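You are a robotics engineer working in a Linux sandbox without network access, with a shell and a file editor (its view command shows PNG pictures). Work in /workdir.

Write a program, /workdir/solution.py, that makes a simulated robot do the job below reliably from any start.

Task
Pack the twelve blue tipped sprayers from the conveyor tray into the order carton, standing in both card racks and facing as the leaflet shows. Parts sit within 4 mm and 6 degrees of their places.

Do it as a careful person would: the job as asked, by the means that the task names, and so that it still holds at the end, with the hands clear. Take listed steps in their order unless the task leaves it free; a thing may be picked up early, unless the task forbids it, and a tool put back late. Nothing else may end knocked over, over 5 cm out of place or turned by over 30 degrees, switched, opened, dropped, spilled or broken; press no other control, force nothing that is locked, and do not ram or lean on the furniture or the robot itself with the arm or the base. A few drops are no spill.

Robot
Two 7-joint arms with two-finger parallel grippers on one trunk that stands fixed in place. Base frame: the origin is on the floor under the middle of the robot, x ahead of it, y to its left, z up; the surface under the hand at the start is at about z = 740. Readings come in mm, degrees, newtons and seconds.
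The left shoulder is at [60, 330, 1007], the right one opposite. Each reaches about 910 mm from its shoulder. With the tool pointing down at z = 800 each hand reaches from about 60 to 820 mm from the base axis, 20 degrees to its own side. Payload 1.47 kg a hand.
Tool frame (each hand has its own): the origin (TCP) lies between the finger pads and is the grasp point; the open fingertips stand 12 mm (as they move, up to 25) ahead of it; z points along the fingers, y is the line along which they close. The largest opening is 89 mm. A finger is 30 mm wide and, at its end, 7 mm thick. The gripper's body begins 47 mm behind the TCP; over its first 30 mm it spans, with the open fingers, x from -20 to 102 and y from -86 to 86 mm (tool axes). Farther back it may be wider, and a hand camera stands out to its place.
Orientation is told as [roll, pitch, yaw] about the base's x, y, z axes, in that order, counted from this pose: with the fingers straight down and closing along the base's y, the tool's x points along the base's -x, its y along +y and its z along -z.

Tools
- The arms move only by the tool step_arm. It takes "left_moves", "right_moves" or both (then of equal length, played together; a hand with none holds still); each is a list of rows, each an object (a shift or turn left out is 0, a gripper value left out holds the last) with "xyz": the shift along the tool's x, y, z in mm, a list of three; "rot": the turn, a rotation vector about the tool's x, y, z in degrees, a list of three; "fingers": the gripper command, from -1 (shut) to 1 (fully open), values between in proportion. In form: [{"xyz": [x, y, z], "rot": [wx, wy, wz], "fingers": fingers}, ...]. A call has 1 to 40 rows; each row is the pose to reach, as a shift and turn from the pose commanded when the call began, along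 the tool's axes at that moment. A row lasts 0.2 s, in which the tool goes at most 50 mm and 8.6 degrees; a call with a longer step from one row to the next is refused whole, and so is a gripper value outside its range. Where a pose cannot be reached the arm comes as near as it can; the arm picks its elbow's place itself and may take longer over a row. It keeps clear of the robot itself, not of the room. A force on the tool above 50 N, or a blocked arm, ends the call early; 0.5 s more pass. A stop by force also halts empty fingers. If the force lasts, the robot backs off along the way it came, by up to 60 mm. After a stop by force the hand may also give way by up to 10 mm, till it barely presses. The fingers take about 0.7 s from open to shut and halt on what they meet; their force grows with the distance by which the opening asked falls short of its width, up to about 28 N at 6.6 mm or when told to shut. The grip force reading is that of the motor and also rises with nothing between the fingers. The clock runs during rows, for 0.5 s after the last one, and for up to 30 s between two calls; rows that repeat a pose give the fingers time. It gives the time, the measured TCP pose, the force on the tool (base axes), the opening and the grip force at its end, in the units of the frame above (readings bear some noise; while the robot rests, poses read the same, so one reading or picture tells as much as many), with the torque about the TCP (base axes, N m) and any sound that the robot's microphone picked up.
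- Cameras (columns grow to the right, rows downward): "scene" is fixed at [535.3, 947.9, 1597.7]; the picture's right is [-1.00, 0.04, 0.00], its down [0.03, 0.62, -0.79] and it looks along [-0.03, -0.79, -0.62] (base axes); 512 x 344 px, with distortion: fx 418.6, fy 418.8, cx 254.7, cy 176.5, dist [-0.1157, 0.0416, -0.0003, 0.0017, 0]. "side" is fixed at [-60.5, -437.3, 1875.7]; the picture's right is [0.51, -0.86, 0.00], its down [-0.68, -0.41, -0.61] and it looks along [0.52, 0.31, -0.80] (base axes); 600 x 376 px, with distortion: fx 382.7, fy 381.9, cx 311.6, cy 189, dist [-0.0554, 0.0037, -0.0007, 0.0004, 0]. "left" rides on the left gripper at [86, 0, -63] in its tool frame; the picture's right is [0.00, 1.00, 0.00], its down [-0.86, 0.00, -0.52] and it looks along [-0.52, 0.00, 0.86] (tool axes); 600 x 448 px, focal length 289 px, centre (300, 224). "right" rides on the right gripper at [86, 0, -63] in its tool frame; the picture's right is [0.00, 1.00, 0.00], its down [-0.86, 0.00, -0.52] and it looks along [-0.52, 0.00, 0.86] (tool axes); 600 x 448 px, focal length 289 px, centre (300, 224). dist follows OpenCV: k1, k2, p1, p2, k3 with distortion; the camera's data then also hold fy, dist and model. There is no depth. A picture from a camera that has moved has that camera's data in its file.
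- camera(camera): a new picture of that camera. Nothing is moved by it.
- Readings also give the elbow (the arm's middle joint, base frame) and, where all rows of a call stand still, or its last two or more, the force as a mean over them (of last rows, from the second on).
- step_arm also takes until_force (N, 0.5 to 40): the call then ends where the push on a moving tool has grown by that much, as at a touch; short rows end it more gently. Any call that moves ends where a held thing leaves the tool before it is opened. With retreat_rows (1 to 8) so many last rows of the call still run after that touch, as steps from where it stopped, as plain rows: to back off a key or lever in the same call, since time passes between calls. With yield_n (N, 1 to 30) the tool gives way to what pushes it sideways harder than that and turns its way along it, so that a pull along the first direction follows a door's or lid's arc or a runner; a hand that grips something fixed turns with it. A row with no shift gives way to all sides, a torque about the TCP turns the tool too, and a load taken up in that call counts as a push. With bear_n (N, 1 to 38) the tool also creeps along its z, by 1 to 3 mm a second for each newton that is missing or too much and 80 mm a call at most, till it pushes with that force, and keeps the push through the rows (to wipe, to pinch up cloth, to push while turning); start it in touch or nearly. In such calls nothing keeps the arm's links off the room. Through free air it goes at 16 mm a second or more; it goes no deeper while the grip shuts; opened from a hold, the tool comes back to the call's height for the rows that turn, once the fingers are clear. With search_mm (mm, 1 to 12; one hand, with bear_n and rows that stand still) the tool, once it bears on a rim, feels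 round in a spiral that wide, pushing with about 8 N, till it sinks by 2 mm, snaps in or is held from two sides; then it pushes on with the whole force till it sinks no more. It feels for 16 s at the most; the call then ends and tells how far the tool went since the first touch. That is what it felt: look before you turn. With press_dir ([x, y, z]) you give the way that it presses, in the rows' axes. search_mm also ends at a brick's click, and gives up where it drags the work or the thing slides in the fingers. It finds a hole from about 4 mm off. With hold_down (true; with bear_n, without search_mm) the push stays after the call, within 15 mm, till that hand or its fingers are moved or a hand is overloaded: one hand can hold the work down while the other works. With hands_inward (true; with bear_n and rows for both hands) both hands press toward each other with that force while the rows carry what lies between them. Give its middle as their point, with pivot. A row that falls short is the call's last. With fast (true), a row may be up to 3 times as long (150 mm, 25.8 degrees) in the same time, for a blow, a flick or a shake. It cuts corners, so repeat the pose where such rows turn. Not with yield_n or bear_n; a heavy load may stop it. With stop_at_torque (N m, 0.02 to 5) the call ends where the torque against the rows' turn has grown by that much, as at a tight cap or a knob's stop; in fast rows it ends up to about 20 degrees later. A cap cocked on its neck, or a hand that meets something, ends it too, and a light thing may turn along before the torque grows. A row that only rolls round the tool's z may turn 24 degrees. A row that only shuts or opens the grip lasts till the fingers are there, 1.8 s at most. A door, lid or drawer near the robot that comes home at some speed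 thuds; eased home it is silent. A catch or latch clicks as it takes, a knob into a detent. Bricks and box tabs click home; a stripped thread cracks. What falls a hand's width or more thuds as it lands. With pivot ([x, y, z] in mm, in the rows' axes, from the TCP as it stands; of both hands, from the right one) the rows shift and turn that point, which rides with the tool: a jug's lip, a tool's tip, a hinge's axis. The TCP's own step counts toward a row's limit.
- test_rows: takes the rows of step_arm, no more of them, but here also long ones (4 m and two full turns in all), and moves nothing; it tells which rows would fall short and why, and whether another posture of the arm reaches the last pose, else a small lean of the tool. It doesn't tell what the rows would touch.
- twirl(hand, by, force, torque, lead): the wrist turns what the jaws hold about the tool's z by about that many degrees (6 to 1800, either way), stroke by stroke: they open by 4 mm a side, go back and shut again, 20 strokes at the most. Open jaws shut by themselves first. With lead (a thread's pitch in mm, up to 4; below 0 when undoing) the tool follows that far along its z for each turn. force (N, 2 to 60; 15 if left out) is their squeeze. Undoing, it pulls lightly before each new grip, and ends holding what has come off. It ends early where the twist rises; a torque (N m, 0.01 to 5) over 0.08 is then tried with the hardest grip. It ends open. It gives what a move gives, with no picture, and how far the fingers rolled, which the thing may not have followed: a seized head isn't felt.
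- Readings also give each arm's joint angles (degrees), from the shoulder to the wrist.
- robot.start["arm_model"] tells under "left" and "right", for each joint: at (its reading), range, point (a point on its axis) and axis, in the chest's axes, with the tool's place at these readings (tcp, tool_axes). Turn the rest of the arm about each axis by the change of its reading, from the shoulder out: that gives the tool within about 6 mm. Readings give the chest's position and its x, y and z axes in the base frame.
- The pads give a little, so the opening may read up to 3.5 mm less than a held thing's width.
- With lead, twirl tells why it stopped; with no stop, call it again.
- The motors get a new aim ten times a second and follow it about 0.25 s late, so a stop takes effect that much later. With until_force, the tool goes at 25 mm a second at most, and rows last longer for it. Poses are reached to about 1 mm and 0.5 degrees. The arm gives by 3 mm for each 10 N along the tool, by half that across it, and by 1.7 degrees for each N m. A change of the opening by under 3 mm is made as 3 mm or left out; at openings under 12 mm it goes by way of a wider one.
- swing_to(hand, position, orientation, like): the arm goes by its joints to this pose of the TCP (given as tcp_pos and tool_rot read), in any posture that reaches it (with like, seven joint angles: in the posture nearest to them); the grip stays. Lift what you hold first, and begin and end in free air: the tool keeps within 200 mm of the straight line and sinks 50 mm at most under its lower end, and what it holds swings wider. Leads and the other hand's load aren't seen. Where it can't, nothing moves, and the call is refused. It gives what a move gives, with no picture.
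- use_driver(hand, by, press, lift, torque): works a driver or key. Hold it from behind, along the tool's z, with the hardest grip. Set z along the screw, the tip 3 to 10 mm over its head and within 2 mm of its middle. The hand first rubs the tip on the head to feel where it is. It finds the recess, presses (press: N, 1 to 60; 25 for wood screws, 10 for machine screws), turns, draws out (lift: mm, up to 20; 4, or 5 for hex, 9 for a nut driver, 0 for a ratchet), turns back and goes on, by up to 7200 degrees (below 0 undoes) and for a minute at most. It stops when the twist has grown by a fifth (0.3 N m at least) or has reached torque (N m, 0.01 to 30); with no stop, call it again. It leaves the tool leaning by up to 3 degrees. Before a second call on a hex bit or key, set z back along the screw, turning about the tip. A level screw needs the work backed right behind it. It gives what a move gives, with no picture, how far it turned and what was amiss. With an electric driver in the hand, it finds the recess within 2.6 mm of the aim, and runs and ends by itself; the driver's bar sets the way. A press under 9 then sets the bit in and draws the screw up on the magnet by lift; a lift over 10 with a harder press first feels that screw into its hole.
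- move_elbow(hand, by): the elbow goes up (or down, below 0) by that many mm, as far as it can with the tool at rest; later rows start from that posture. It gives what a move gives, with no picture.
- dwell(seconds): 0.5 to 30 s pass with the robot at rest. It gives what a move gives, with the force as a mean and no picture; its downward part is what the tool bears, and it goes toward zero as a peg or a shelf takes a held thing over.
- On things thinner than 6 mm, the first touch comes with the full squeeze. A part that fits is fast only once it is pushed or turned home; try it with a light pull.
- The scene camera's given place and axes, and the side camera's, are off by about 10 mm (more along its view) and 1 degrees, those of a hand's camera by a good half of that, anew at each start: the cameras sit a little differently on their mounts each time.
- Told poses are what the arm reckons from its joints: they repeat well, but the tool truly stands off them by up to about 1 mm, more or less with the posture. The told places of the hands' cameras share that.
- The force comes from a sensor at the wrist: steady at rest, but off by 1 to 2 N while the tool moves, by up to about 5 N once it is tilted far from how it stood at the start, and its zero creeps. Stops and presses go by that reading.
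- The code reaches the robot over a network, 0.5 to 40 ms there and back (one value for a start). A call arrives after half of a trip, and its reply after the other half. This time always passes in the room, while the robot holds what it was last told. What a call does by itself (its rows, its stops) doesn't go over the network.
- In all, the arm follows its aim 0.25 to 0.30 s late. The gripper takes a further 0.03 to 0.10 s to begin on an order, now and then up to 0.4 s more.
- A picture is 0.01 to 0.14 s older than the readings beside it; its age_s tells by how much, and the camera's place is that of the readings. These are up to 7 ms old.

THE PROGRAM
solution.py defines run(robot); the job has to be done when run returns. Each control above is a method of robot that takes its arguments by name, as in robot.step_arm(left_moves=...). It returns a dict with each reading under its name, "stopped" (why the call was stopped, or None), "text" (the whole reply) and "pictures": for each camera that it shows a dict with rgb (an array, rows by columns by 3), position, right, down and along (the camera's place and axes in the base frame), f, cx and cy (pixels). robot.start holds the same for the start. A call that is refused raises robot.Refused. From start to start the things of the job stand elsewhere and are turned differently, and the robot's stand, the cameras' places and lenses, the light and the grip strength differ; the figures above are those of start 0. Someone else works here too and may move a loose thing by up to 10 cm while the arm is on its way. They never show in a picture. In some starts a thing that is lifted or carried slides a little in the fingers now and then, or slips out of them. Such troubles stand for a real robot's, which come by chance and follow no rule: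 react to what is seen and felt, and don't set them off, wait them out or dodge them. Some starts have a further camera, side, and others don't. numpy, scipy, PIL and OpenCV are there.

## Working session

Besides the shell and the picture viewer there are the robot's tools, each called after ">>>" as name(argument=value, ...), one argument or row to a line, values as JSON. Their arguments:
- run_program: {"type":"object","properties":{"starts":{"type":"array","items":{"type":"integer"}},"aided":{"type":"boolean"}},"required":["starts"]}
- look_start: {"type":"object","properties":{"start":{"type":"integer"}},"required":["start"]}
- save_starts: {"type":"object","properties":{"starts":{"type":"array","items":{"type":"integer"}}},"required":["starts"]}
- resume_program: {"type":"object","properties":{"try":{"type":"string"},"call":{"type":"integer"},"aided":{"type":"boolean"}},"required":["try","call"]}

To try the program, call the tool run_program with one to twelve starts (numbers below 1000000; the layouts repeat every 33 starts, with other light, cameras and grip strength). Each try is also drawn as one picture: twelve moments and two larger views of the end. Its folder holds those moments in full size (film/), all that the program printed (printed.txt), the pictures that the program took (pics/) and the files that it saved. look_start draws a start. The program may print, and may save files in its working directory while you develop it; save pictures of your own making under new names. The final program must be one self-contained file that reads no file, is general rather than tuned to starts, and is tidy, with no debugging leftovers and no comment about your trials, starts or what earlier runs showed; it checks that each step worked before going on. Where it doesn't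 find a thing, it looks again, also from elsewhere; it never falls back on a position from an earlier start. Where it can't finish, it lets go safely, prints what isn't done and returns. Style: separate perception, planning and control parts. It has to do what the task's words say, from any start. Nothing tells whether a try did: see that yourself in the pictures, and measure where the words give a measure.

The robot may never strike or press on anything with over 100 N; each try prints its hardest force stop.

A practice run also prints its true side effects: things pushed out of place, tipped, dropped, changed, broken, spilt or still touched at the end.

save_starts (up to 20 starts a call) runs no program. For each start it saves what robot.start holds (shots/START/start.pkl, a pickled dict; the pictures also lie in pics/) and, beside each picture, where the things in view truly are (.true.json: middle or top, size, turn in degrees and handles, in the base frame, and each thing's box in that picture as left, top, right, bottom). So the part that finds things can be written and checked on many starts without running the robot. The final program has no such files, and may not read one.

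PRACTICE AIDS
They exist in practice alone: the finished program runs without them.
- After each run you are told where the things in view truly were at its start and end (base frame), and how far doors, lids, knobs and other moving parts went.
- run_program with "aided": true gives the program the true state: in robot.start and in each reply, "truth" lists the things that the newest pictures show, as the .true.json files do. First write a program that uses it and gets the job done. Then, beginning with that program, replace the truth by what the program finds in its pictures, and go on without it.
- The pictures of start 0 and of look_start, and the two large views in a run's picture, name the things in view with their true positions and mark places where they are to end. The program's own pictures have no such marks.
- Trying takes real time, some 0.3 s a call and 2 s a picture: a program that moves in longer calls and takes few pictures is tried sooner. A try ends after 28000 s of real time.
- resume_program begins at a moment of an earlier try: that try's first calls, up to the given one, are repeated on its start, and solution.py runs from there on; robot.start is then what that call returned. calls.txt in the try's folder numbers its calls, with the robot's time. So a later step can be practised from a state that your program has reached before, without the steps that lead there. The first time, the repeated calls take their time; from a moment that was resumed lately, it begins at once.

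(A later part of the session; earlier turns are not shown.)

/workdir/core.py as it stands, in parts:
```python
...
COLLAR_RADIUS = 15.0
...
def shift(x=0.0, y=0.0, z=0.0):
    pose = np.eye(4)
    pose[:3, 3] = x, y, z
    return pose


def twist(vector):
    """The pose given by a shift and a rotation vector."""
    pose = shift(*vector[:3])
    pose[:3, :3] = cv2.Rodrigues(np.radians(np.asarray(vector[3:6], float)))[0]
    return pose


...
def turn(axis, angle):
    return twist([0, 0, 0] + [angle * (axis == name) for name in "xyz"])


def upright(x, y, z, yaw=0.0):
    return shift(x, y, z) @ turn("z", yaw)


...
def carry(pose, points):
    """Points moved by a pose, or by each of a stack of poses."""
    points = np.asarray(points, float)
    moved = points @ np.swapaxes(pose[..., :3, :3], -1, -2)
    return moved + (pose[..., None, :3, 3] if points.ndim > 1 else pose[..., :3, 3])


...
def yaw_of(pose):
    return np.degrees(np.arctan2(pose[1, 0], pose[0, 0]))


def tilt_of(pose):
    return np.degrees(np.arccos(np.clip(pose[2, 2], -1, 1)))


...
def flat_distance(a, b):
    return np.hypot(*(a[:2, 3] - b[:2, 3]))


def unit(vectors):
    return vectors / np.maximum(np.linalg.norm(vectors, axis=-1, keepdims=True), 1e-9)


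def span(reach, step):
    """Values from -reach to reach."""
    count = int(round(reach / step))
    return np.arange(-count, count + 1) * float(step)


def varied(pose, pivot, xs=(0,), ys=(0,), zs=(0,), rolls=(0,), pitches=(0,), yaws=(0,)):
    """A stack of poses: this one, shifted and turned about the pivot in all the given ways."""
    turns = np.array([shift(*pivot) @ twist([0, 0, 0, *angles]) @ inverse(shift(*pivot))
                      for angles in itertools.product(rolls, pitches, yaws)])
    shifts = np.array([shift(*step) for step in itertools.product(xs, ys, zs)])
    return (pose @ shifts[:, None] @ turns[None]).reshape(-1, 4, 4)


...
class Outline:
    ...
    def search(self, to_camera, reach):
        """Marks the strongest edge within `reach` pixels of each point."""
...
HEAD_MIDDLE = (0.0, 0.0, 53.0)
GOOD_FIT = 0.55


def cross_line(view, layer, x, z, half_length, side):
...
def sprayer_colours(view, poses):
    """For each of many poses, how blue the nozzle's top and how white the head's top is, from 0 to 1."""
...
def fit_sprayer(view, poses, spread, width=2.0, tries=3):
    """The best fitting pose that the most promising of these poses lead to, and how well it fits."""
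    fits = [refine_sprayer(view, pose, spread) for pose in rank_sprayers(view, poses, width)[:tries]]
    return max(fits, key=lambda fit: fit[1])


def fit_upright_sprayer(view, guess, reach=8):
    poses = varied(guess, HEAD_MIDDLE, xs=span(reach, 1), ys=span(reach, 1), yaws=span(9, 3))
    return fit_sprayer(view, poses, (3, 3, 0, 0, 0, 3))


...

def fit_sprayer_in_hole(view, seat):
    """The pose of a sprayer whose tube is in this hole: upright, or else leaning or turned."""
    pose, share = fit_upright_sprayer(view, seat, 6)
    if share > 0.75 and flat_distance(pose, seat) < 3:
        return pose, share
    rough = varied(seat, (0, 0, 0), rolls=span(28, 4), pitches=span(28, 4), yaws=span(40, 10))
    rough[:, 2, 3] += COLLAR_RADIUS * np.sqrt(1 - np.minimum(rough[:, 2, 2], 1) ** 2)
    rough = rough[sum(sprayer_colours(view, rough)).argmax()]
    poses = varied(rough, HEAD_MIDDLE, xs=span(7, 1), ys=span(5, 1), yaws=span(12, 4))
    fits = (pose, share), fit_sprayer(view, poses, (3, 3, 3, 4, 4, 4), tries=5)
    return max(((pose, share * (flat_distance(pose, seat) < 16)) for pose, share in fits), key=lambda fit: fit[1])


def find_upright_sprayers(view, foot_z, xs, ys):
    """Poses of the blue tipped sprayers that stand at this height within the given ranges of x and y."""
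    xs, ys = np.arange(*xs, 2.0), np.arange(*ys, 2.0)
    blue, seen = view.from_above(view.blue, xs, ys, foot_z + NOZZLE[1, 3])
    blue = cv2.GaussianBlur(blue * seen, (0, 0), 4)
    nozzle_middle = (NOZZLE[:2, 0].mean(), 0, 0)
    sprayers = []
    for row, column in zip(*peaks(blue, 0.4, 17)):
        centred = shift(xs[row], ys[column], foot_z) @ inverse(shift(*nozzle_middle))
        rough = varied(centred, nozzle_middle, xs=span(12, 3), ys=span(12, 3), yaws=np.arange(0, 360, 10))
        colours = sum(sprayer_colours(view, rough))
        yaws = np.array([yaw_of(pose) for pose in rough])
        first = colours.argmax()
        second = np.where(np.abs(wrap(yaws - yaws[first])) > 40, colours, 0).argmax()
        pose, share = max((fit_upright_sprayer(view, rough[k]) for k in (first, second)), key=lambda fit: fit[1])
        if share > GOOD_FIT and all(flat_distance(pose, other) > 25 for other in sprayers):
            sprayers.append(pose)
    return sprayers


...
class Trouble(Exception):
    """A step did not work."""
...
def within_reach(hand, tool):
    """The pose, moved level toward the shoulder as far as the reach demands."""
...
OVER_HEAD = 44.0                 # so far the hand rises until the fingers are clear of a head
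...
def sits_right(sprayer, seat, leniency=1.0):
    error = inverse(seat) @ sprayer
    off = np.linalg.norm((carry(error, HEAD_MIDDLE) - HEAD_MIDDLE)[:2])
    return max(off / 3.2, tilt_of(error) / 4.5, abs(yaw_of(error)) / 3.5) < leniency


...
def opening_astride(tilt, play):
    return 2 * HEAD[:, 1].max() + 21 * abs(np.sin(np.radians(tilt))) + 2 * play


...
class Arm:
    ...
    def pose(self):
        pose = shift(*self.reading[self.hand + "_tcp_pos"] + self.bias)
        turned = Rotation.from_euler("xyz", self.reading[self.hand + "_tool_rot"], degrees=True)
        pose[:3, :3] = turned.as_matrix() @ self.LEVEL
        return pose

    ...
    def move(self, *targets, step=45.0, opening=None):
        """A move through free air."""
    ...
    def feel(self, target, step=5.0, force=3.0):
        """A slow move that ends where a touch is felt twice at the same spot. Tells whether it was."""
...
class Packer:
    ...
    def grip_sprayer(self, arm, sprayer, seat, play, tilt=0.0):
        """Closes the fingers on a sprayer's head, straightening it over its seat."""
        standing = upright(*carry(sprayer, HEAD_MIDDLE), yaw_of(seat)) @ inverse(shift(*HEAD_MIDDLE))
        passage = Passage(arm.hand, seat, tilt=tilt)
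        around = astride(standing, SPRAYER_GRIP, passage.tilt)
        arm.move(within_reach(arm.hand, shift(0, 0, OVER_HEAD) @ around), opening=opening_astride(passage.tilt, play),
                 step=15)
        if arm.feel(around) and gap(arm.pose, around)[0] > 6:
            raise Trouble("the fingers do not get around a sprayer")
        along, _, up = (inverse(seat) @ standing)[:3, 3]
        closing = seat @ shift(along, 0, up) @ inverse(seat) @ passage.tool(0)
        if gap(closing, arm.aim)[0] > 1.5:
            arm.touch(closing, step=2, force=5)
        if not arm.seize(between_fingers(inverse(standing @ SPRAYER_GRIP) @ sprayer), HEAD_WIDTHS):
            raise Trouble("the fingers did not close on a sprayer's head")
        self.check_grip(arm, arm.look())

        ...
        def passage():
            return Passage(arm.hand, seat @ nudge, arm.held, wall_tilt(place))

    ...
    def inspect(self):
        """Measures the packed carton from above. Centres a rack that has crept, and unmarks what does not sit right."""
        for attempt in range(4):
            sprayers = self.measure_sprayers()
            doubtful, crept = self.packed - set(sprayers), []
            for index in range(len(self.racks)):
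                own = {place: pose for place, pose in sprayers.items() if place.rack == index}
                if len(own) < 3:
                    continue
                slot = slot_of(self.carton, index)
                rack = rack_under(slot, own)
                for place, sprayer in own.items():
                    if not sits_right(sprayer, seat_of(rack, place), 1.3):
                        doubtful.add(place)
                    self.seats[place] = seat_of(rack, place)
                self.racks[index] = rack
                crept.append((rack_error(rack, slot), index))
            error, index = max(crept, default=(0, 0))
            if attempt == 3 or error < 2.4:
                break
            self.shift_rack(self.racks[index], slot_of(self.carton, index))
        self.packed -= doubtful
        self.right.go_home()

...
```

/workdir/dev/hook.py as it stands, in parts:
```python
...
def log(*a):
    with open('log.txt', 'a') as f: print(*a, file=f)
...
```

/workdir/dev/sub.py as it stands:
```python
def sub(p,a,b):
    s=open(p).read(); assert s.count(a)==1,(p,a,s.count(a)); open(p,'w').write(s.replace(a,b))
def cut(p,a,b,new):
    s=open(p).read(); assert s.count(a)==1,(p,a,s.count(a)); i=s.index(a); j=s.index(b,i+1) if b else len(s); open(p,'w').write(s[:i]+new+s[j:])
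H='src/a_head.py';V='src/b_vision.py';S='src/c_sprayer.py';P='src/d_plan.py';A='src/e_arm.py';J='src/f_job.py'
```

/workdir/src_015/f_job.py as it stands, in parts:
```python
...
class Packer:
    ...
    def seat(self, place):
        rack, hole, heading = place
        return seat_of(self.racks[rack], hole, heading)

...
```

```bash
cd /workdir && rm -rf src_020 && cp -r src src_020
for s in 17 9 14 0 19 3; do echo "== $s"; grep -E "TROUBLE|measured|SLID" runs/020_start$s/log.txt | cut -c1-260; grep "fit_carton" runs/020_start$s/log.txt | tail -1 | cut -c1-220; done; cat dev/final_err.py | head -40
```

```text
== 17
    > held SLID [1.0 0.0 0.8 | 0.0 -0.4 0.0] [1.0 0.0 0.8 | 0.0 -0.4 0.0] dm 0.0 err [ 1.4 -1.   0.6] yaw 0.4 tilt 0.2/0
    > held SLID [0.8 0.0 1.2 | 0.0 -0.2 0.0] [0.8 0.0 1.2 | 0.0 -0.2 0.0] dm -0.0 err [-0.  -1.1 -0.4] yaw 0.2 tilt 0.0/0
    > held SLID [1.5 0.0 0.2 | 0.0 -0.5 0.0] [1.5 0.0 0.2 | 0.0 -0.5 0.0] dm 0.0 err [ 0.4 -1.3 -0.3] yaw -0.8 tilt 0.1/0
    > held SLID [1.0 0.0 1.4 | 0.0 -0.2 0.0] [1.0 0.0 1.4 | 0.0 -0.2 0.0] dm 0.0 err [-0.2 -1.7  0.8] yaw -0.7 tilt 0.2/0
    > measured 00:-0.0,-0.2,-0.4 01:0.6,-0.6,0.1 02:-0.4,-0.5,-0.3 03:0.2,-0.7,-0.8 04:0.1,-1.6,-0.6 05:0.7,-1.3,-1.1 10:0.7,-0.1,-0.1 11:0.0,0.4,-0.2 12:0.3,-0.1,0.2 13:-0.1,-1.5,-0.3 14:0.3,-1.2,-0.9 15:1.3,-1.4,-1.1
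    > fit_carton 0.0s [536.0 -51.1 746.0 | 0.0 0.0 -0.2][('right flap', [535.0, -153.0, 890.0])]
== 9
TROUBLE Trouble the fingers do not get around a sprayer ['grip_sprayer', 'settle', 'pack_sprayer', '<lambda>']
    > held SLID [-3.5 0.0 -11.2 | 0.0 5.0 0.0] [-3.7 0.0 -11.1 | 0.0 5.2 0.0] dm 0.2 err [ 0.9 -1.8 -0.4] yaw -0.4 tilt 16.0/16
    > held SLID [-1.6 0.0 -4.3 | 0.0 2.3 0.0] [-1.4 0.0 -4.0 | 0.0 2.3 0.0] dm 0.1 err [-0.4 -1.8 -1.1] yaw -0.5 tilt 2.0/2
    > held SLID [1.0 0.0 0.3 | 0.0 -0.6 0.0] [1.0 0.0 0.3 | 0.0 -0.6 0.0] dm -0.0 err [ 1.5 -1.7  0.4] yaw -0.3 tilt 0.4/0
283 t469 l move<take_sprayer<load_left_hand 7 [620.1, 303.1, 983.4] [-0.1, 25.0, 92.8] F [-0.2, 0.0, 0.0] op 0.0 q [2, 18, -10, 94, 29, 73, -105] stopped in row 7 (left hand): the held thing left the tool; the commanded pose is now the measured one
TROUBLE Dropped something slipped out of the left hand ['check_hold', 'move', 'take_sprayer', 'load_left_hand']
    > held SLID [-1.0 0.0 -3.6 | 0.0 1.6 0.0] [-0.7 0.0 -2.9 | 0.0 1.4 0.0] dm 0.0 err [ 0.5 -1.5  0.2] yaw -0.3 tilt 2.0/2
    > held SLID [-2.9 0.0 -6.9 | 0.0 4.1 0.0] [-2.5 0.0 -6.4 | 0.0 4.0 0.0] dm 0.0 err [-1.1 -1.6 -0.8] yaw -0.5 tilt 3.9/3
    > held SLID [1.5 0.0 -0.1 | 0.0 -0.2 0.0] [1.5 0.0 -0.1 | 0.0 -0.2 0.0] dm 0.0 err [ 0.3 -1.8 -0.7] yaw 0.2 tilt 0.0/0
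    > held SLID [-1.2 0.0 -3.5 | 0.0 1.9 0.0] [-0.0 0.0 -3.5 | 0.0 1.8 0.0] dm -0.0 err [ 0.2 -1.9 -0.6] yaw -0.1 tilt 1.7/2
    > held SLID [1.0 0.0 0.3 | 0.0 -1.6 0.0] [1.0 0.0 0.3 | 0.0 -1.6 0.0] dm -0.1 err [ 0.7 -1.9 -0.5] yaw 0.4 tilt 8.0/8
    > held SLID [-1.0 0.0 -2.6 | 0.0 1.7 0.0] [0.3 0.0 -2.4 | 0.0 -0.1 0.0] dm 0.1 err [-0.7 -1.8  0.2] yaw -0.2 tilt 2.5/3
    > held SLID [1.5 0.0 0.1 | 0.0 -2.1 0.0] [1.5 0.0 0.1 | 0.0 -2.1 0.0] dm 0.3 err [ 1.4 -1.8 -0.4] yaw -0.5 tilt 9.2/9
    > measured 00:1.4,0.6,-1.5 01:1.6,-0.3,-0.9 02:2.3,0.8,-0.5 03:1.6,-0.4,-0.9 04:2.1,-0.6,-1.3 05:1.9,-1.2,-1.2 10:2.2,0.3,-0.8 11:1.7,0.2,-0.2 12:1.6,0.6,-0.3 13:1.7,0.5,-1.5 14:1.1,0.0,-0.4 15:0.9,0.9,-0.3
    > fit_carton 0.0s [686.8 -101.3 746.0 | 0.0 0.0 -0.3][('right flap', [686.0, -203.0, 890.0])]
== 14
    > held SLID [-0.8 0.0 -3.0 | 0.0 1.5 0.0] [-0.0 0.0 -2.3 | 0.0 2.1 0.0] dm -0.0 err [-0.3  0.4  0.6] yaw -0.5 tilt 1.7/1
    > held SLID [1.5 0.0 1.2 | 0.0 -0.1 0.0] [1.5 0.0 1.2 | 0.0 -0.1 0.0] dm -0.2 err [-0.2  0.3  0.6] yaw -0.5 tilt 0.0/0
    > held SLID [0.1 0.0 1.5 | 0.0 0.3 0.0] [0.1 0.0 1.5 | 0.0 0.3 0.0] dm -0.1 err [-0.7 -0.3  1.2] yaw -0.1 tilt 0.3/0
    > held SLID [-1.2 0.0 -0.8 | 0.0 1.2 0.0] [0.6 0.0 -0.8 | 0.0 -0.7 0.0] dm -0.1 err [-0.5 -0.7 -0.4] yaw 0.8 tilt 13.0/13
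    > held SLID [1.6 0.0 0.9 | 0.0 0.1 0.0] [1.6 0.0 0.9 | 0.0 0.1 0.0] dm 0.1 err [-0.6  0.2 -0.4] yaw 0.2 tilt 0.3/0
    > held SLID [1.0 0.0 1.3 | 0.0 -0.1 0.0] [1.0 0.0 1.3 | 0.0 -0.1 0.0] dm 0.0 err [ 0.5 -0.2  0.7] yaw -0.8 tilt 0.0/0
    > held SLID [-1.5 0.0 -4.0 | 0.0 2.3 0.0] [-1.3 0.0 -3.5 | 0.0 2.2 0.0] dm 0.0 err [0.3 0.5 0.3] yaw -0.2 tilt 2.0/2
    > held SLID [-0.4 0.0 1.5 | 0.0 0.6 0.0] [-0.4 0.0 1.5 | 0.0 0.6 0.0] dm 0.0 err [-0.2  0.1  0. ] yaw 0.1 tilt 0.7/0
    > held SLID [-0.1 0.0 2.5 | 0.0 0.4 0.0] [-0.1 0.0 2.5 | 0.0 0.4 0.0] dm -0.1 err [-0.4 -0.   0.3] yaw -0.8 tilt 0.3/0
    > held SLID [0.2 0.0 1.6 | 0.0 0.4 0.0] [0.2 0.0 1.6 | 0.0 0.4 0.0] dm -0.2 err [-1.4  0.1  0.4] yaw -0.3 tilt 0.5/1
    > held SLID [-0.2 0.0 1.6 | 0.0 0.2 0.0] [-0.2 0.0 1.6 | 0.0 0.2 0.0] dm 0.1 err [-1.3 -0.1  1.2] yaw 0.7 tilt 0.3/0
    > held SLID [-0.5 0.0 1.5 | 0.0 0.3 0.0] [-0.5 0.0 1.5 | 0.0 0.3 0.0] dm 0.0 err [-0.6 -0.   0.4] yaw 0.3 tilt 5.1/5
    > held SLID [1.9 0.0 1.6 | 0.0 -2.7 0.0] [1.9 0.0 1.6 | 0.0 -2.7 0.0] dm -0.3 err [-1.2 -0.2  0.9] yaw 0.3 tilt 8.3/9
    > held SLID [2.8 0.0 1.2 | 0.0 -2.7 0.0] [2.8 0.0 1.2 | 0.0 -2.7 0.0] dm 0.1 err [-0.7 -0.6  1.4] yaw 0.2 tilt 10.8/11
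    > held SLID [-2.1 0.0 -6.5 | 0.0 3.5 0.0] [1.0 0.0 -5.4 | 0.0 0.8 0.0] dm 0.1 err [-1.  -0.9  0.7] yaw -0.7 tilt 3.6/4
    > measured 00:1.6,1.2,-0.4 01:1.3,1.2,-0.8 02:1.7,0.4,-0.1 03:2.1,0.2,-1.3 04:1.8,-0.7,-0.6 05:2.9,-1.7,-0.5 10:-0.5,1.2,-1.0 11:-0.6,1.3,-0.9 12:-1.5,1.1,-0.8 13:-0.3,0.1,-0.9 14:-0.8,-0.7,-0.7 15:0.6,-0.5,-1.1
    > fit_carton 0.0s [685.5 -50.3 746.0 | 0.0 0.0 -0.2][('right flap', [685.0, -153.0, 890.0])]
== 0
    > held SLID [-1.0 0.0 -2.6 | 0.0 1.4 0.0] [-0.7 0.0 -2.6 | 0.0 1.5 0.0] dm -0.0 err [-0.4 -0.5 -0.7] yaw 0.3 tilt 1.1/1
    > held SLID [-2.1 0.0 -5.4 | 0.0 3.1 0.0] [-1.2 0.0 -4.6 | 0.0 2.9 0.0] dm 0.2 err [ 0.4  0.2 -0.2] yaw -0.1 tilt 4.5/4
    > held SLID [-1.4 0.0 -4.2 | 0.0 2.0 0.0] [-1.6 0.0 -4.0 | 0.0 2.4 0.0] dm 0.1 err [-0.4  0.1 -0.6] yaw 0.0 tilt 2.0/2
    > measured 00:0.3,0.4,-0.1 01:1.2,0.1,0.5 02:0.9,1.0,-0.5 03:1.0,0.2,-0.4 04:1.1,0.4,0.3 05:1.8,0.1,-0.7 10:1.3,0.7,-0.1 11:1.6,0.5,0.1 12:1.1,0.3,-0.5 13:1.6,-0.2,0.2 14:2.0,-0.8,0.1 15:1.8,-0.7,0.2
    > fit_carton 0.0s [635.8 -149.7 746.0 | 0.0 0.0 0.0][('right flap', [636.0, -253.0, 890.0])]
== 19
    > held SLID [-0.8 0.0 0.3 | 0.0 0.8 0.0] [-1.0 0.0 1.1 | 0.0 1.1 0.0] dm 0.0 err [-0.1 -1.   0.7] yaw -0.5 tilt 15.3/15
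    > held SLID [0.9 0.0 1.8 | 0.0 -0.2 0.0] [0.9 0.0 1.8 | 0.0 -0.2 0.0] dm 0.0 err [ 0.2 -1.3  1.2] yaw -0.5 tilt 0.2/0
    > held SLID [1.2 0.0 1.2 | 0.0 0.1 0.0] [1.2 0.0 1.2 | 0.0 0.1 0.0] dm 0.1 err [0.2 0.  1.1] yaw 0.5 tilt 0.2/0
    > held SLID [1.3 0.0 2.0 | 0.0 -0.3 0.0] [1.3 0.0 2.0 | 0.0 -0.3 0.0] dm -0.0 err [ 0.1 -1.   0.2] yaw -0.3 tilt 0.0/0
    > held SLID [1.2 0.0 1.6 | 0.0 0.1 0.0] [1.2 0.0 1.6 | 0.0 0.1 0.0] dm -0.0 err [ 0.3 -0.8  0.2] yaw -0.3 tilt 0.1/0
    > held SLID [1.1 0.0 1.5 | 0.0 0.0 0.0] [1.1 0.0 1.5 | 0.0 0.0 0.0] dm 0.1 err [ 0.  -0.8  1.2] yaw -1.4 tilt 0.0/0
    > held SLID [3.3 0.0 1.1 | 0.0 -2.9 0.0] [3.3 0.0 1.1 | 0.0 -2.9 0.0] dm 0.2 err [ 0.9 -0.6  0.4] yaw -0.2 tilt 7.9/7
    > held SLID [2.1 0.0 0.6 | 0.0 -1.3 0.0] [2.1 0.0 0.6 | 0.0 -1.3 0.0] dm -0.1 err [ 1.  -1.1  0.5] yaw 0.5 tilt 8.6/9
    > measured 00:-1.1,0.9,-1.8 01:-0.1,1.7,-0.9 02:-0.8,1.0,0.0 03:-0.2,-0.4,-1.6 04:-0.5,-0.1,-1.4 05:0.6,1.1,-1.3 10:0.3,-1.4,-1.1 11:1.4,-0.3,0.5 12:1.1,-0.2,-0.2 13:0.8,-0.7,-0.9 14:1.3,-0.9,-1.1 15:2.3,-1.3,-1.5
    > fit_carton 0.0s [683.9 -100.1 746.0 | 0.0 0.0 0.1][('right flap', [684.0, -203.0, 890.0])]
== 3
    > held SLID [-1.7 0.0 -5.2 | 0.0 2.3 0.0] [-2.1 0.0 -5.1 | 0.0 2.3 0.0] dm 0.0 err [ 0.7  0.6 -0.1] yaw -0.4 tilt 2.3/2
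    > held SLID [-0.5 0.0 -3.2 | 0.0 1.1 0.0] [-0.7 0.0 -3.1 | 0.0 1.5 0.0] dm 0.1 err [-0.  -0.4  0.3] yaw 0.1 tilt 0.9/1
    > held SLID [-1.0 0.0 -3.7 | 0.0 1.9 0.0] [-0.4 0.0 -2.7 | 0.0 2.2 0.0] dm 0.0 err [ 0.5 -0.3  0.4] yaw 0.1 tilt 2.7/3
    > measured 00:0.0,-1.1,-0.2 01:-0.1,-0.8,0.5 02:0.5,-0.2,0.4 03:0.3,-0.1,-0.2 04:-0.1,-0.1,-0.0 05:1.1,-0.2,0.0 10:-2.0,0.3,-0.1 11:-2.1,0.3,-0.5 12:-2.2,0.2,-0.2 13:-1.9,0.6,-0.5 14:-2.0,-0.1,-0.4 15:-1.2,0.5,-0.3
    > fit_carton 0.0s [584.6 -98.8 746.0 | 0.0 0.0 -0.1][('right flap', [584.0, -202.0, 890.0])]
import sys,json; sys.path[:0]=['.','dev']
from core import *
np.set_printoptions(precision=1,suppress=True,linewidth=220,sign=' ',floatmode='fixed')
for run in sys.argv[1:]:
    ds=[json.loads(l) for l in open(run+'/pictruth.jsonl')]
    last=None;C={}
    print(run)
    for d in ds:
        for t in d['truth'] or []:
            if 'flap' in t['name'] and t.get('pivot'): C[t['name'][13:-5]]=t['pivot']
        if 'left' not in C or 'right' not in C: continue
        c=(np.array(C['left'])+C['right'])[:2]/2
        R=sorted([(t['centre'][1]-c[1],t['centre'][0]-c[0],wrap(t['yaw']+90,180)) for t in d['truth'] if 'rack' in t['name'] and abs(t['centre'][1]-c[1])<70 and t['centre'][2]<817])
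        s=(tuple(c),[(x,round(y-np.sign(y)*48.5,1),a) for y,x,a in R])
        if len(R)==2 and s!=last: print('  ',d['n'],d['tag'][:2],'carton',c,'racks',np.array(s[1]).tolist());last=s
```

```bash
cd /workdir && grep -n "TROUBLE" runs/020_start9/log.txt | cut -c1-60; n=$(grep -n "TROUBLE Dropped" runs/020_start9/log.txt | cut -d: -f1); sed -n "$((n-8)),$((n+22))p" runs/020_start9/log.txt | cut -c1-170 | grep -v "^        \["; echo; n=$(grep -n "TROUBLE Trouble" runs/020_start9/log.txt | cut -d: -f1); sed -n "$((n-14)),$((n+16))p" runs/020_start9/log.txt | cut -c1-190
```

```text
202:TROUBLE Trouble the fingers do not get around a sprayer 
453:TROUBLE Dropped something slipped out of the left hand [
    > fit_upright_sprayer 0.1s [620.5 295.5 850.0 | -0.0 -0.0 -87.2] q 0.77 err [ 0.9 -1.5  0. ] yaw -0.2 tilt 0.0/0
279 t463 l move<grip_sprayer<take_sprayer 5 [619.8, 303.4, 951.4] [-0.1, 25.1, 92.8] F [-0.1, -0.4, 0.2] op 38.8 q [2, 19, -11, 98, 31, 69, -108]
280 t466 l touch<feel<grip_sprayer 11 [619.9, 303.2, 906.5] [-0.1, 25.1, 92.8] F [0.1, 0.2, 0.3] op 38.8 q [2, 22, -10, 101, 32, 63, -110]
281 t467 l set_fingers<seize<grip_sprayer 1 [619.9, 303.5, 907.6] [-0.1, 25.1, 92.8] F [-0.1, 0.1, 0.1] op 28.0 q [2, 22, -10, 101, 32, 64, -110]
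282 PIC left look<grip_sprayer<take_sprayer<load_left_hand
    > fit_held_sprayer 0.2s [620.8 295.5 850.7 | 0.1 0.0 -87.3] q 0.96 err [ 0.1 -1.5 -0.3] yaw -0.3 tilt 0.1/0 vs expected [-0.1 0.0 -0.0 | 0.0 0.1 -0.2]
    > held same [-0.1 0.0 -0.0 | 0.0 0.1 0.0] dm 0.0 err [ 0.1 -1.5 -0.3] yaw -0.2 tilt 0.0/0
283 t469 l move<take_sprayer<load_left_hand 7 [620.1, 303.1, 983.4] [-0.1, 25.0, 92.8] F [-0.2, 0.0, 0.0] op 0.0 q [2, 18, -10, 94, 29, 73, -105] stopped in row 7 (left h
TROUBLE Dropped something slipped out of the left hand ['check_hold', 'move', 'take_sprayer', 'load_left_hand']
284 t470 l move<back_off<clear_hands 6 [619.8, 316.3, 1010.5] [-0.1, 25.1, 92.8] F [-0.3, -0.1, 0.2] op 0.0 q [0, 17, -10, 90, 29, 77, -105]
285 t472 l go_home<clear_hands<after_sprayer_trouble 0 [439.7, 450.9, 1099.8] [-0.1, 24.8, 90.1] F [-0.2, -0.2, -0.1] op 0.0 q [-10, -7, -19, 104, 19, 95, -119]
286 t475 r move<look_from<look_at_sprayer 15 [719.3, -66.2, 957.2] [-0.3, 24.9, -90.4] F [0.1, 0.3, -0.7] op 42.0 q [9, 48, 10, 54, 17, 73, -78]
      aim-err [ 0.3 -0.2  1.   0.2 -0.1 -0. ]
287 PIC right look<look_from<look_at_sprayer<after_sprayer_trouble
    > fit_sprayer_in_hole 0.2s [727.3 -63.5 817.3 | 16.4 37.0 51.6] q 0.19 err [-38.7  -6.5  -3.5] yaw -38.4 tilt 40.0/0
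288 t477 r move<look_from<look_at_sprayer 3 [719.4, -81.4, 983.1] [-0.2, 24.9, -90.5] F [0.0, 0.4, -0.6] op 42.0 q [8, 47, 10, 50, 17, 77, -78]
289 PIC right look<look_from<look_at_sprayer<after_sprayer_trouble
    > fit_sprayer_in_hole 0.2s [722.7 -57.1 816.0 | -0.0 0.0 89.7] q 0.00 err [-47.3   2.9  -0. ] yaw -0.3 tilt 0.0/0
290 t478 r move<look_from<look_at_sprayer 4 [719.9, -52.1, 942.6] [0.2, 25.2, -90.2] F [-0.2, -0.2, -0.1] op 42.0 q [10, 49, 10, 55, 17, 70, -78]
291 PIC right look<look_from<look_at_sprayer<after_sprayer_trouble
    > fit_sprayer_in_hole 0.2s [713.2 -66.7 816.0 | -0.0 0.0 79.7] q 0.00 err [-55.3  -6.8  -0. ] yaw -10.3 tilt 0.0/0
292 t482 r move<look_from<look_at_sprayer 16 [596.2, -44.2, 958.0] [0.1, 25.0, 179.8] F [0.1, 0.8, -0.8] op 42.0 q [42, 14, -12, 110, -17, 37, 43]
293 PIC right look<look_from<look_at_sprayer<after_sprayer_trouble
    > fit_sprayer_in_hole 0.2s [597.7 -45.7 816.0 | -0.0 -0.0 2.6] q 0.00 err [-164.3    6.7   -0. ] yaw -87.4 tilt 0.0/0
294 t484 r move<look_from<look_at_sprayer 3 [581.6, -43.5, 984.1] [0.1, 25.0, 179.8] F [0.1, 0.3, -0.8] op 42.0 q [43, 10, -12, 110, -18, 40, 44]
295 PIC right look<look_from<look_at_sprayer<after_sprayer_trouble
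    > fit_sprayer_in_hole 0.2s [607.2 -43.2 816.0 | -0.0 -0.0 -8.7] q 0.00 err [-154.9    7.6   -0. ] yaw -98.7 tilt 0.0/0
296 t486 r move<look_from<look_at_sprayer 4 [611.4, -43.0, 942.9] [0.1, 25.0, 179.3] F [0.0, 0.5, -0.6] op 42.0 q [44, 17, -15, 108, -14, 35, 42]
297 PIC right look<look_from<look_at_sprayer<after_sprayer_trouble
    > fit_sprayer_in_hole 0.2s [601.4 -43.7 816.0 | -0.0 -0.0 -5.3] q 0.00 err [-160.6    7.5   -0. ] yaw -95.3 tilt 0.0/0
298 t487 r move<rise<go_home 4 [611.4, -43.1, 1010.1] [0.0, 25.0, 179.3] F [0.1, 0.4, -0.9] op 42.0 q [44, 13, -14, 102, -13, 45, 39]

    > held same [0.7 0.0 0.2 | 0.0 -0.2 0.0] dm 0.0 err [ 0.7 -1.2 -0.3] yaw -0.4 tilt 16.1/16
    > refit_rack 0.0s [686.3 -52.1 820.0 | -0.0 -0.0 -0.4] err [ 0.3 -1.1 -0. ] yaw -0.4 tilt 0.0/0[4]
    > sight (0, 5, 90) [-0.1 -0. ]
129 t207 r touch<set_down<put 10 [801.3, -67.9, 875.0] [17.6, 23.8, -83.1] F [0.1, 0.4, 0.4] op 28.0 q [-6, 67, 48, 51, -28, 52, -71]
130 t208 r set_fingers<set_down<put 1 [801.5, -67.8, 873.9] [17.6, 23.8, -83.1] F [-0.3, 0.5, -0.4] op 36.8 q [-6, 67, 48, 51, -28, 51, -71]
131 t210 r move<set_down<put 7 [809.9, -67.0, 871.5] [17.5, 23.8, -83.1] F [-0.4, 0.3, -0.5] op 36.8 q [-3, 70, 47, 44, -27, 54, -72]
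132 t213 r move<set_down<put 9 [810.5, -67.9, 916.1] [17.6, 23.8, -83.1] F [0.0, 0.7, -0.6] op 36.8 q [-1, 68, 48, 38, -26, 60, -72]
133 t214 r move<look_from<look_at_sprayer 3 [802.0, -72.9, 958.2] [17.3, 24.0, -83.4] F [0.0, 0.5, -0.7] op 42.0 q [-2, 64, 48, 40, -25, 63, -72]
134 PIC right look<look_from<look_at_sprayer<settle
    > fit_sprayer_in_hole 0.2s [827.0 -59.3 816.2 | -8.4 -2.7 91.9] q 0.83 err [8.8 0.7 0.5] yaw 1.9 tilt 8.8/0
135 t216 r move<grip_sprayer<settle 5 [807.9, -69.3, 916.2] [17.4, 24.0, -83.3] F [-0.2, 0.6, -0.4] op 36.8 q [-2, 67, 47, 41, -25, 59, -72]
136 t218 r touch<feel<grip_sprayer 11 [810.6, -69.2, 889.8] [17.4, 24.0, -83.3] F [-0.2, 0.6, 0.1] op 36.8 q [-2, 69, 46, 42, -25, 56, -73] stopped in row 7 (right hand): TOUCH; ~ the tool g
137 t219 r touch<feel<grip_sprayer 10 [811.3, -68.4, 889.9] [17.4, 24.0, -83.3] F [-0.1, 0.5, 0.2] op 36.8 q [-2, 69, 46, 41, -25, 56, -73] stopped in row 2 (right hand): TOUCH; ~ the tool g
      aim-err [ 0.2  1.   0.3  0.1 -0.1  0.1]
TROUBLE Trouble the fingers do not get around a sprayer ['grip_sprayer', 'settle', 'pack_sprayer', '<lambda>']
138 t220 r move<back_off<clear_hands 5 [803.0, -81.4, 915.3] [17.4, 24.0, -83.3] F [0.0, 0.8, -0.4] op 36.8 q [-6, 64, 47, 48, -24, 56, -72]
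139 t222 r move<rise<go_home 5 [791.2, -85.2, 1009.7] [17.7, 24.0, -82.8] F [-0.3, 0.8, -0.5] op 36.8 q [-4, 59, 48, 40, -22, 67, -72]
140 t224 r go_home<clear_hands<after_sprayer_trouble 0 [439.9, -470.4, 1100.4] [0.2, 25.1, -90.1] F [0.1, 0.2, -0.3] op 36.8 q [-21, -5, -12, 101, 20, 97, -122]
141 t228 r move<look_from<look_at_sprayer 16 [800.4, -71.3, 956.3] [17.3, 24.1, -83.2] F [0.1, 0.7, -0.1] op 42.0 q [13, 57, 3, 41, 20, 62, -86]
      aim-err [ 0.2 -1.2  1.2  0.1 -0.   0.1]
142 PIC right look<look_from<look_at_sprayer<settle
    > fit_sprayer_in_hole 0.1s [819.3 -62.2 816.0 | -0.0 0.0 89.8] q 0.81 err [ 1.3 -2.2  0. ] yaw -0.2 tilt 0.0/0
143 t229 r move<rise<go_home 4 [789.3, -75.2, 1008.0] [17.3, 24.1, -83.3] F [-0.2, 0.6, -0.2] op 42.0 q [12, 54, 3, 39, 19, 67, -84]
      aim-err [ 0.1 -0.6  0.9  0.1 -0.   0.1]
144 t231 r go_home<pack_sprayer<<lambda> 0 [439.6, -470.6, 1100.1] [0.3, 25.0, -89.9] F [-0.4, 0.4, -0.4] op 42.0 q [-16, -5, -16, 102, 20, 96, -122]
145 t234 l move<look_from<find_in_tray 9 [675.7, 270.4, 1095.7] [0.0, 24.9, 90.0] F [0.1, -0.2, 0.2] op 30.8 q [2, 34, -12, 53, 32, 97, -95]
146 PIC left look<look_from<find_in_tray<load_left_hand
    > find_upright_sprayers 2.1s 10
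        [565.1 295.7 850.0 | -0.0 -0.0 -93.8] err [ 0.6 -1.3 -0. ] yaw 0.2 tilt 0.0/0
        [785.5 295.7 850.0 | 0.0 -0.0 -92.8] err [ 1.1 -1.3  0. ] yaw 0.2 tilt 0.0/0
        [785.4 208.1 850.0 | 0.0 -0.0 -93.9] err [ 0.9 -1.9  0. ] yaw 0.1 tilt 0.0/0
```

```bash
cd /workdir && for f in $(grep -l "left the tool" runs/*/log.txt); do echo "== $f"; grep -B3 -m1 "left the tool" $f | grep -vE "^    >|aim-err" | cut -c1-135; done; ls runs | tr '\n' ' '
```

```text
== runs/015_start3/log.txt
57 t86 r grip<take_rack<pack_racks 1 [581.9, -582.1, 864.2] [0.0, -0.1, 133.5] F [-0.2, 0.0, -0.1] op 4.0 q [-8, 28, -21, 98, 12, 56, 1
58 t87 r move<take_rack<pack_racks 5 [582.6, -581.9, 903.9] [0.0, -0.1, 133.5] F [-0.1, 0.2, -0.7] op 4.0 q [-8, 26, -22, 95, 11, 61, 1
59 t89 r move<rise<lower_rack 8 [582.2, -582.0, 1050.1] [0.0, -0.1, 133.5] F [-0.1, 0.2, -0.7] op 4.0 q [-9, 22, -22, 76, 8, 84, 16]
60 t91 r move<lower_rack<pack_racks 17 [583.3, -335.0, 1049.4] [-0.1, 0.2, 109.1] F [-0.1, 0.0, 0.4] op 0.0 q [13, 9, -15, 93, 2, 78, 6
== runs/015_start9/log.txt
29 t37 r grip<take_rack<pack_racks 1 [685.1, -343.2, 864.2] [-0.1, 0.1, -97.5] F [0.0, 0.3, 0.0] op 4.0 q [9, 36, -14, 84, 9, 61, -89]
30 t38 r move<take_rack<pack_racks 5 [684.5, -342.5, 904.3] [-0.1, 0.1, -97.5] F [0.1, 0.1, -0.7] op 4.0 q [9, 34, -14, 81, 8, 66, -88]
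31 t40 r move<rise<lower_rack 8 [684.8, -342.6, 1049.8] [-0.1, 0.1, -97.5] F [-0.1, 0.2, -0.1] op 0.0 q [6, 34, -13, 57, 7, 90, -87] he
== runs/018_start9/log.txt
31 t41 r set_fingers<seize<take_rack 1 [684.8, -343.3, 858.0] [-0.1, -0.1, -98.3] F [0.0, 0.4, 0.0] op 4.0 q [8, 37, -12, 84, 8, 60, -8
32 t42 r move<lower_rack<pack_rack 5 [685.2, -343.5, 897.5] [-0.1, -0.1, -98.3] F [0.0, 0.3, -0.6] op 4.0 q [8, 34, -12, 81, 7, 65, -87
33 t45 r move<rise<lower_rack 8 [684.7, -343.2, 1028.3] [-0.1, -0.1, -98.3] F [-0.2, 0.4, -0.2] op 0.0 q [6, 33, -11, 62, 6, 86, -86] h
== runs/020_start9/log.txt
282 PIC left look<grip_sprayer<take_sprayer<load_left_hand
283 t469 l move<take_sprayer<load_left_hand 7 [620.1, 303.1, 983.4] [-0.1, 25.0, 92.8] F [-0.2, 0.0, 0.0] op 0.0 q [2, 18, -10, 94, 29,
002_start0 003_start0 004_start14 005_start14 006_start14 007_start14 008_start14 009_start1 009_start2 009_start9 010_start10 010_start3 010_start4 010_start5 010_start6 010_start7 010_start8 010_start9 011_start14 012_start3 013_start3 014_start3 015_start0 015_start14 015_start17 015_start3 015_start7 015_start9 016_start17 017_start0 017_start1 017_start10 017_start14 017_start17 017_start18 017_start19 017_start2 017_start3 017_start5 017_start7 017_start9 018_start17 018_start9 019_start17 020_start0 020_start14 020_start17 020_start19 020_start3 020_start9 
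```

```bash
cd /workdir && echo RACKS; for f in runs/01[4-9]*/log.txt runs/020*/log.txt; do a=$(grep "fit_held_rack" $f | sed -E 's/.*(vs expected \[[^]]*\]|None).*/\1/' | awk '{ if ($1=="None") printf "None "; else { gsub(/[\[\]]/,""); if ($5<-1.5 || $5>3) printf "(y%s z%s r%s) ", $4,$5,$7; else printf ". " } }'); [ -n "$a" ] && echo "$(dirname $f | cut -c6-) $a"; done
echo SPRAYERS; python - <<'EOF'
import re,glob,collections
cnt=collections.Counter(); mags=[]
for f in sorted(glob.glob('runs/01[458]*/log.txt')+glob.glob('runs/020*/log.txt')):
    tag=None
    for l in open(f):
        if ' PIC ' in l: tag=l.split()[-1]
        m=re.search(r'held SLID \[(\S+) \S+ (\S+) ',l)
        if m and float(m.group(2))<-2: cnt[tag.replace('look<','').replace('look_from<','').split('<')[0]]+=1; mags.append(float(m.group(2)))
print(cnt); print(sorted(mags))
EOF
python dev/final_err.py runs/020_start9 runs/020_start14 runs/020_start3 | cut -c1-150
```

```text
RACKS
014_start3 . . . . 
015_start0 . . . . 
015_start17 . . . . 
015_start3 . . 
015_start7 . . . . 
017_start0 . . None None None None 
017_start1 . . . . 
017_start10 . . . . 
017_start14 . . . . 
017_start17 . . . . 
017_start18 . . . . 
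017_start19 . . 
017_start2 . . . . 
017_start3 . . . . 
017_start5 . . . . 
017_start7 . . . . . . . . . . . . . . 
017_start9 . . . . 
018_start17 . . . . 
018_start9 . . . . 
020_start0 . . . . 
020_start14 . . . . 
020_start17 . . . . 
020_start19 . . . . 
020_start3 . . . . 
020_start9 . . . . 
SPRAYERS
Counter({'bring_over': 13, 'thread_tube': 9, 'set_down': 3})
[-11.2, -6.9, -6.6, -6.6, -6.5, -5.5, -5.4, -5.4, -5.2, -5.1, -4.3, -4.3, -4.3, -4.2, -4.2, -4.0, -4.0, -3.7, -3.6, -3.6, -3.5, -3.2, -3.0, -2.6, -2.6]
runs/020_start9
   74 ['look', 'look_from'] carton [ 685.0 -100.0] racks [[0.0, 0.5, 0.0], [1.0, 0.5, 0.0]]
   142 ['look', 'look_from'] carton [ 685.5 -100.0] racks [[-0.5, 0.5, 0.0], [0.5, 0.5, 0.0]]
   178 ['look', 'look_from'] carton [ 686.0 -100.0] racks [[-1.0, 0.5, 0.0], [0.0, 0.5, 0.0]]
   405 ['look', 'look_from'] carton [ 686.0 -100.0] racks [[1.0, 1.5, 0.0], [0.0, 0.5, 0.0]]
   427 ['look', 'look_from'] carton [ 686.0 -100.0] racks [[1.0, 1.5, 0.0], [2.0, 0.5, 0.0]]
runs/020_start14
   74 ['look', 'look_from'] carton [685.0 -50.0] racks [[0.0, 0.5, 0.0], [0.0, 0.5, 0.0]]
   121 ['look', 'grip_sprayer'] carton [685.0 -50.0] racks [[0.0, 0.5, 0.0], [0.0, -0.5, 0.0]]
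   186 ['look', 'grip_sprayer'] carton [685.5 -50.0] racks [[-0.5, 0.5, 0.0], [0.5, -0.5, 0.0]]
   207 ['look', 'look_from'] carton [686.0 -50.0] racks [[-1.0, 0.5, 0.0], [0.0, -0.5, 0.0]]
   366 ['look', 'look_from'] carton [685.5 -50.0] racks [[-2.5, 0.5, 0.0], [-0.5, -0.5, 0.0]]
   378 ['look', 'look_from'] carton [685.0 -50.0] racks [[-2.0, 0.5, 0.0], [0.0, -0.5, 0.0]]
   388 ['look', 'look_from'] carton [685.0 -50.0] racks [[0.0, 0.5, 0.0], [0.0, -0.5, 0.0]]
   410 ['look', 'look_from'] carton [685.5 -50.0] racks [[-0.5, 0.5, 0.0], [2.5, -0.5, -1.0]]
   415 ['look', 'grip_sprayer'] carton [685.5 -50.0] racks [[-0.5, 0.5, 0.0], [1.5, -0.5, -1.0]]
   418 ['look', 'set_down'] carton [685.5 -50.0] racks [[-0.5, 0.5, 0.0], [0.5, -0.5, -1.0]]
   423 ['look', 'look_from'] carton [685.5 -50.0] racks [[-0.5, 0.5, 0.0], [2.5, -0.5, -1.0]]
   437 ['look', 'look_from'] carton [686.0 -50.0] racks [[-1.0, 0.5, 0.0], [2.0, -0.5, -1.0]]
   491 ['look', 'look_from'] carton [685.5 -50.0] racks [[-0.5, 0.5, 0.0], [1.5, -0.5, -1.0]]
runs/020_start3
   74 ['look', 'look_from'] carton [585.0 -99.5] racks [[0.0, 0.0, 0.0], [0.0, 0.0, 0.0]]
   77 ['look', 'look_from'] carton [ 585.0 -100.0] racks [[0.0, 0.5, 0.0], [0.0, 0.5, 0.0]]
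   175 ['look', 'look_from'] carton [ 585.5 -100.0] racks [[-0.5, 0.5, 0.0], [0.5, 0.5, 0.0]]
   187 ['look', 'look_from'] carton [ 586.0 -100.0] racks [[-1.0, 0.5, 0.0], [0.0, 0.5, 0.0]]
   346 ['look', 'look_from'] carton [ 586.0 -100.0] racks [[-2.0, 0.5, 0.0], [-1.0, -0.5, 0.0]]
   368 ['look', 'look_from'] carton [ 586.0 -100.0] racks [[-2.0, 0.5, 0.0], [0.0, -0.5, 0.0]]
   390 ['look', 'look_from'] carton [ 586.0 -100.0] racks [[-2.0, 0.5, 0.0], [0.0, 0.5, 0.0]]
   458 ['look', 'look_from'] carton [585.0 -99.5] racks [[-3.0, 0.0, 0.0], [0.0, 0.0, 0.0]]
   470 ['look', 'look_from'] carton [584.0 -99.0] racks [[-2.0, -0.5, 0.0], [1.0, -0.5, 0.0]]
```

```bash
cd /workdir && python - <<'EOF'
import sys; sys.path.insert(0,'dev')
from sub import *
cut(S,'''def fit_sprayer_in_hole(view, seat):''','''def find_upright_sprayers''','''def footed(pose, seat):
    """The pose with the same head and its foot in this hole. From above, the lean itself shows badly."""
    head = carry(pose, HEAD_MIDDLE)
    off = np.append(head[:2] - seat[:2, 3], 0)
    if np.linalg.norm(off) < SEATED_WITHIN:
        return upright(*head[:2], seat[2, 3], yaw_of(pose))
    # A collar that rests on the rim of its recess stands off to the side that it leans away from.
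    lean = np.arcsin(min(0.7, (np.linalg.norm(off) + 2.5) / HEAD_MIDDLE[2]))
    foot = seat[:3, 3] - 2.5 * unit(off) + [0, 0, COLLAR_RADIUS * np.sin(lean)]
    return twist([*foot, *np.degrees(lean) * np.cross([0, 0, 1], unit(off))]) @ turn("z", yaw_of(pose))


def fit_sprayer_in_hole(view, seat):
    """The pose of a sprayer whose tube is in this hole: upright, or else leaning or turned."""
    fits = [fit_upright_sprayer(view, seat, 6)]
    if fits[0][1] < 0.75 or flat_distance(fits[0][0], seat) > SEATED_WITHIN:
        rough = varied(seat, (0, 0, 0), rolls=span(28, 4), pitches=span(28, 4), yaws=span(40, 10))
        rough[:, 2, 3] += COLLAR_RADIUS * np.sqrt(1 - np.minimum(rough[:, 2, 2], 1) ** 2)
        rough = rough[sum(sprayer_colours(view, rough)).argmax()]
        poses = varied(rough, HEAD_MIDDLE, xs=span(7, 1), ys=span(5, 1), yaws=span(12, 4))
        fits.append(fit_sprayer(view, poses, (3, 3, 3, 4, 4, 4), tries=5))
    return max(((footed(pose, seat), share * (flat_distance(pose, seat) < 16)) for pose, share in fits),
               key=lambda fit: fit[1])


''')
sub(S,'''GOOD_FIT = 0.55
''','''GOOD_FIT = 0.55
SEATED_WITHIN = 3.2              # a head that is farther off its hole belongs to a sprayer that leans
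''')
sub(P,'''max(off / 3.2, tilt_of(error) / 4.5, abs(yaw_of(error)) / 3.5)''','''max(off / SEATED_WITHIN, abs(yaw_of(error)) / 3.5)''')
cut(J,'''        arm.move(within_reach(arm.hand, shift(0, 0, OVER_HEAD) @ around), opening''','''        along, _, up =''','''        for inward in np.sign(passage.tilt) * np.array([0, 2, 4]):
            arm.move(within_reach(arm.hand, shift(-inward, 0, OVER_HEAD) @ around), step=15,
                     opening=opening_astride(passage.tilt, play))
            if not arm.feel(shift(-inward) @ around) or arm.pose[2, 3] < around[2, 3] + 6:
                break
        else:
            raise Trouble("the fingers do not get around a sprayer")
''')
sub(J,'''            if attempt == 3 or error < 2.4:''','''            if attempt == 3 or error < 1.6 + 0.2 * attempt:''')
EOF
python build.py && cat dev/data.py dev/t_show.py | head -70; cat build.py
```

```text
import glob,json,os,numpy as np
from PIL import Image
def picture(f):
    c=json.load(open(f[:-4]+'.json'));c={k:(np.array(v,float) if isinstance(v,list) else v) for k,v in c.items()}
    c['rgb']=np.array(Image.open(f).convert('RGB'));return c
def index(run):
    fs=sorted((f for f in glob.glob(run+'/pics/*.png') if ('left' in f or 'right' in f) and not os.path.basename(f).startswith('000_')),key=lambda f:int(os.path.basename(f).split('_')[0]))
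    ds=[json.loads(l) for l in open(run+'/pictruth.jsonl')]
    assert len(fs)==len(ds),(len(fs),len(ds))
    for f,d in zip(fs,ds): d['file']=f;assert d['hand'] in f
    return ds
def view(f,opening=40,mount=np.eye(4)):
    import core
    return core.View(picture(f),mount,opening)
def dview(d):
    import core
    return core.View(picture(d['file']),np.array(d['mount']),d['op'])
def at(run,n): return next(d for d in index(run) if d['n']==n)
import sys; sys.path[:0]=['.','dev']
from core import *; from data import *; import draw
D={d['n']:d for d in index(sys.argv[1])}
ims=[]
for n in sys.argv[4:]:
    im=draw.overlay(picture(D[int(n)]['file'])['rgb'],[],float(sys.argv[3]));cv2.putText(im,n,(5,20),0,.7,(255,255,0),2);ims.append(im)
draw.save(ims,int(sys.argv[2]))
import glob,sys
src=''.join(open(f).read() for f in sorted(glob.glob('/workdir/src/*.py'))).rstrip()+'\n'
open('/workdir/core.py','w').write(src)
if len(sys.argv)>1: open('/workdir/solution.py','w').write(src+''.join('\n\n'+open(f).read() for f in sys.argv[1:] if f!='final'))
```

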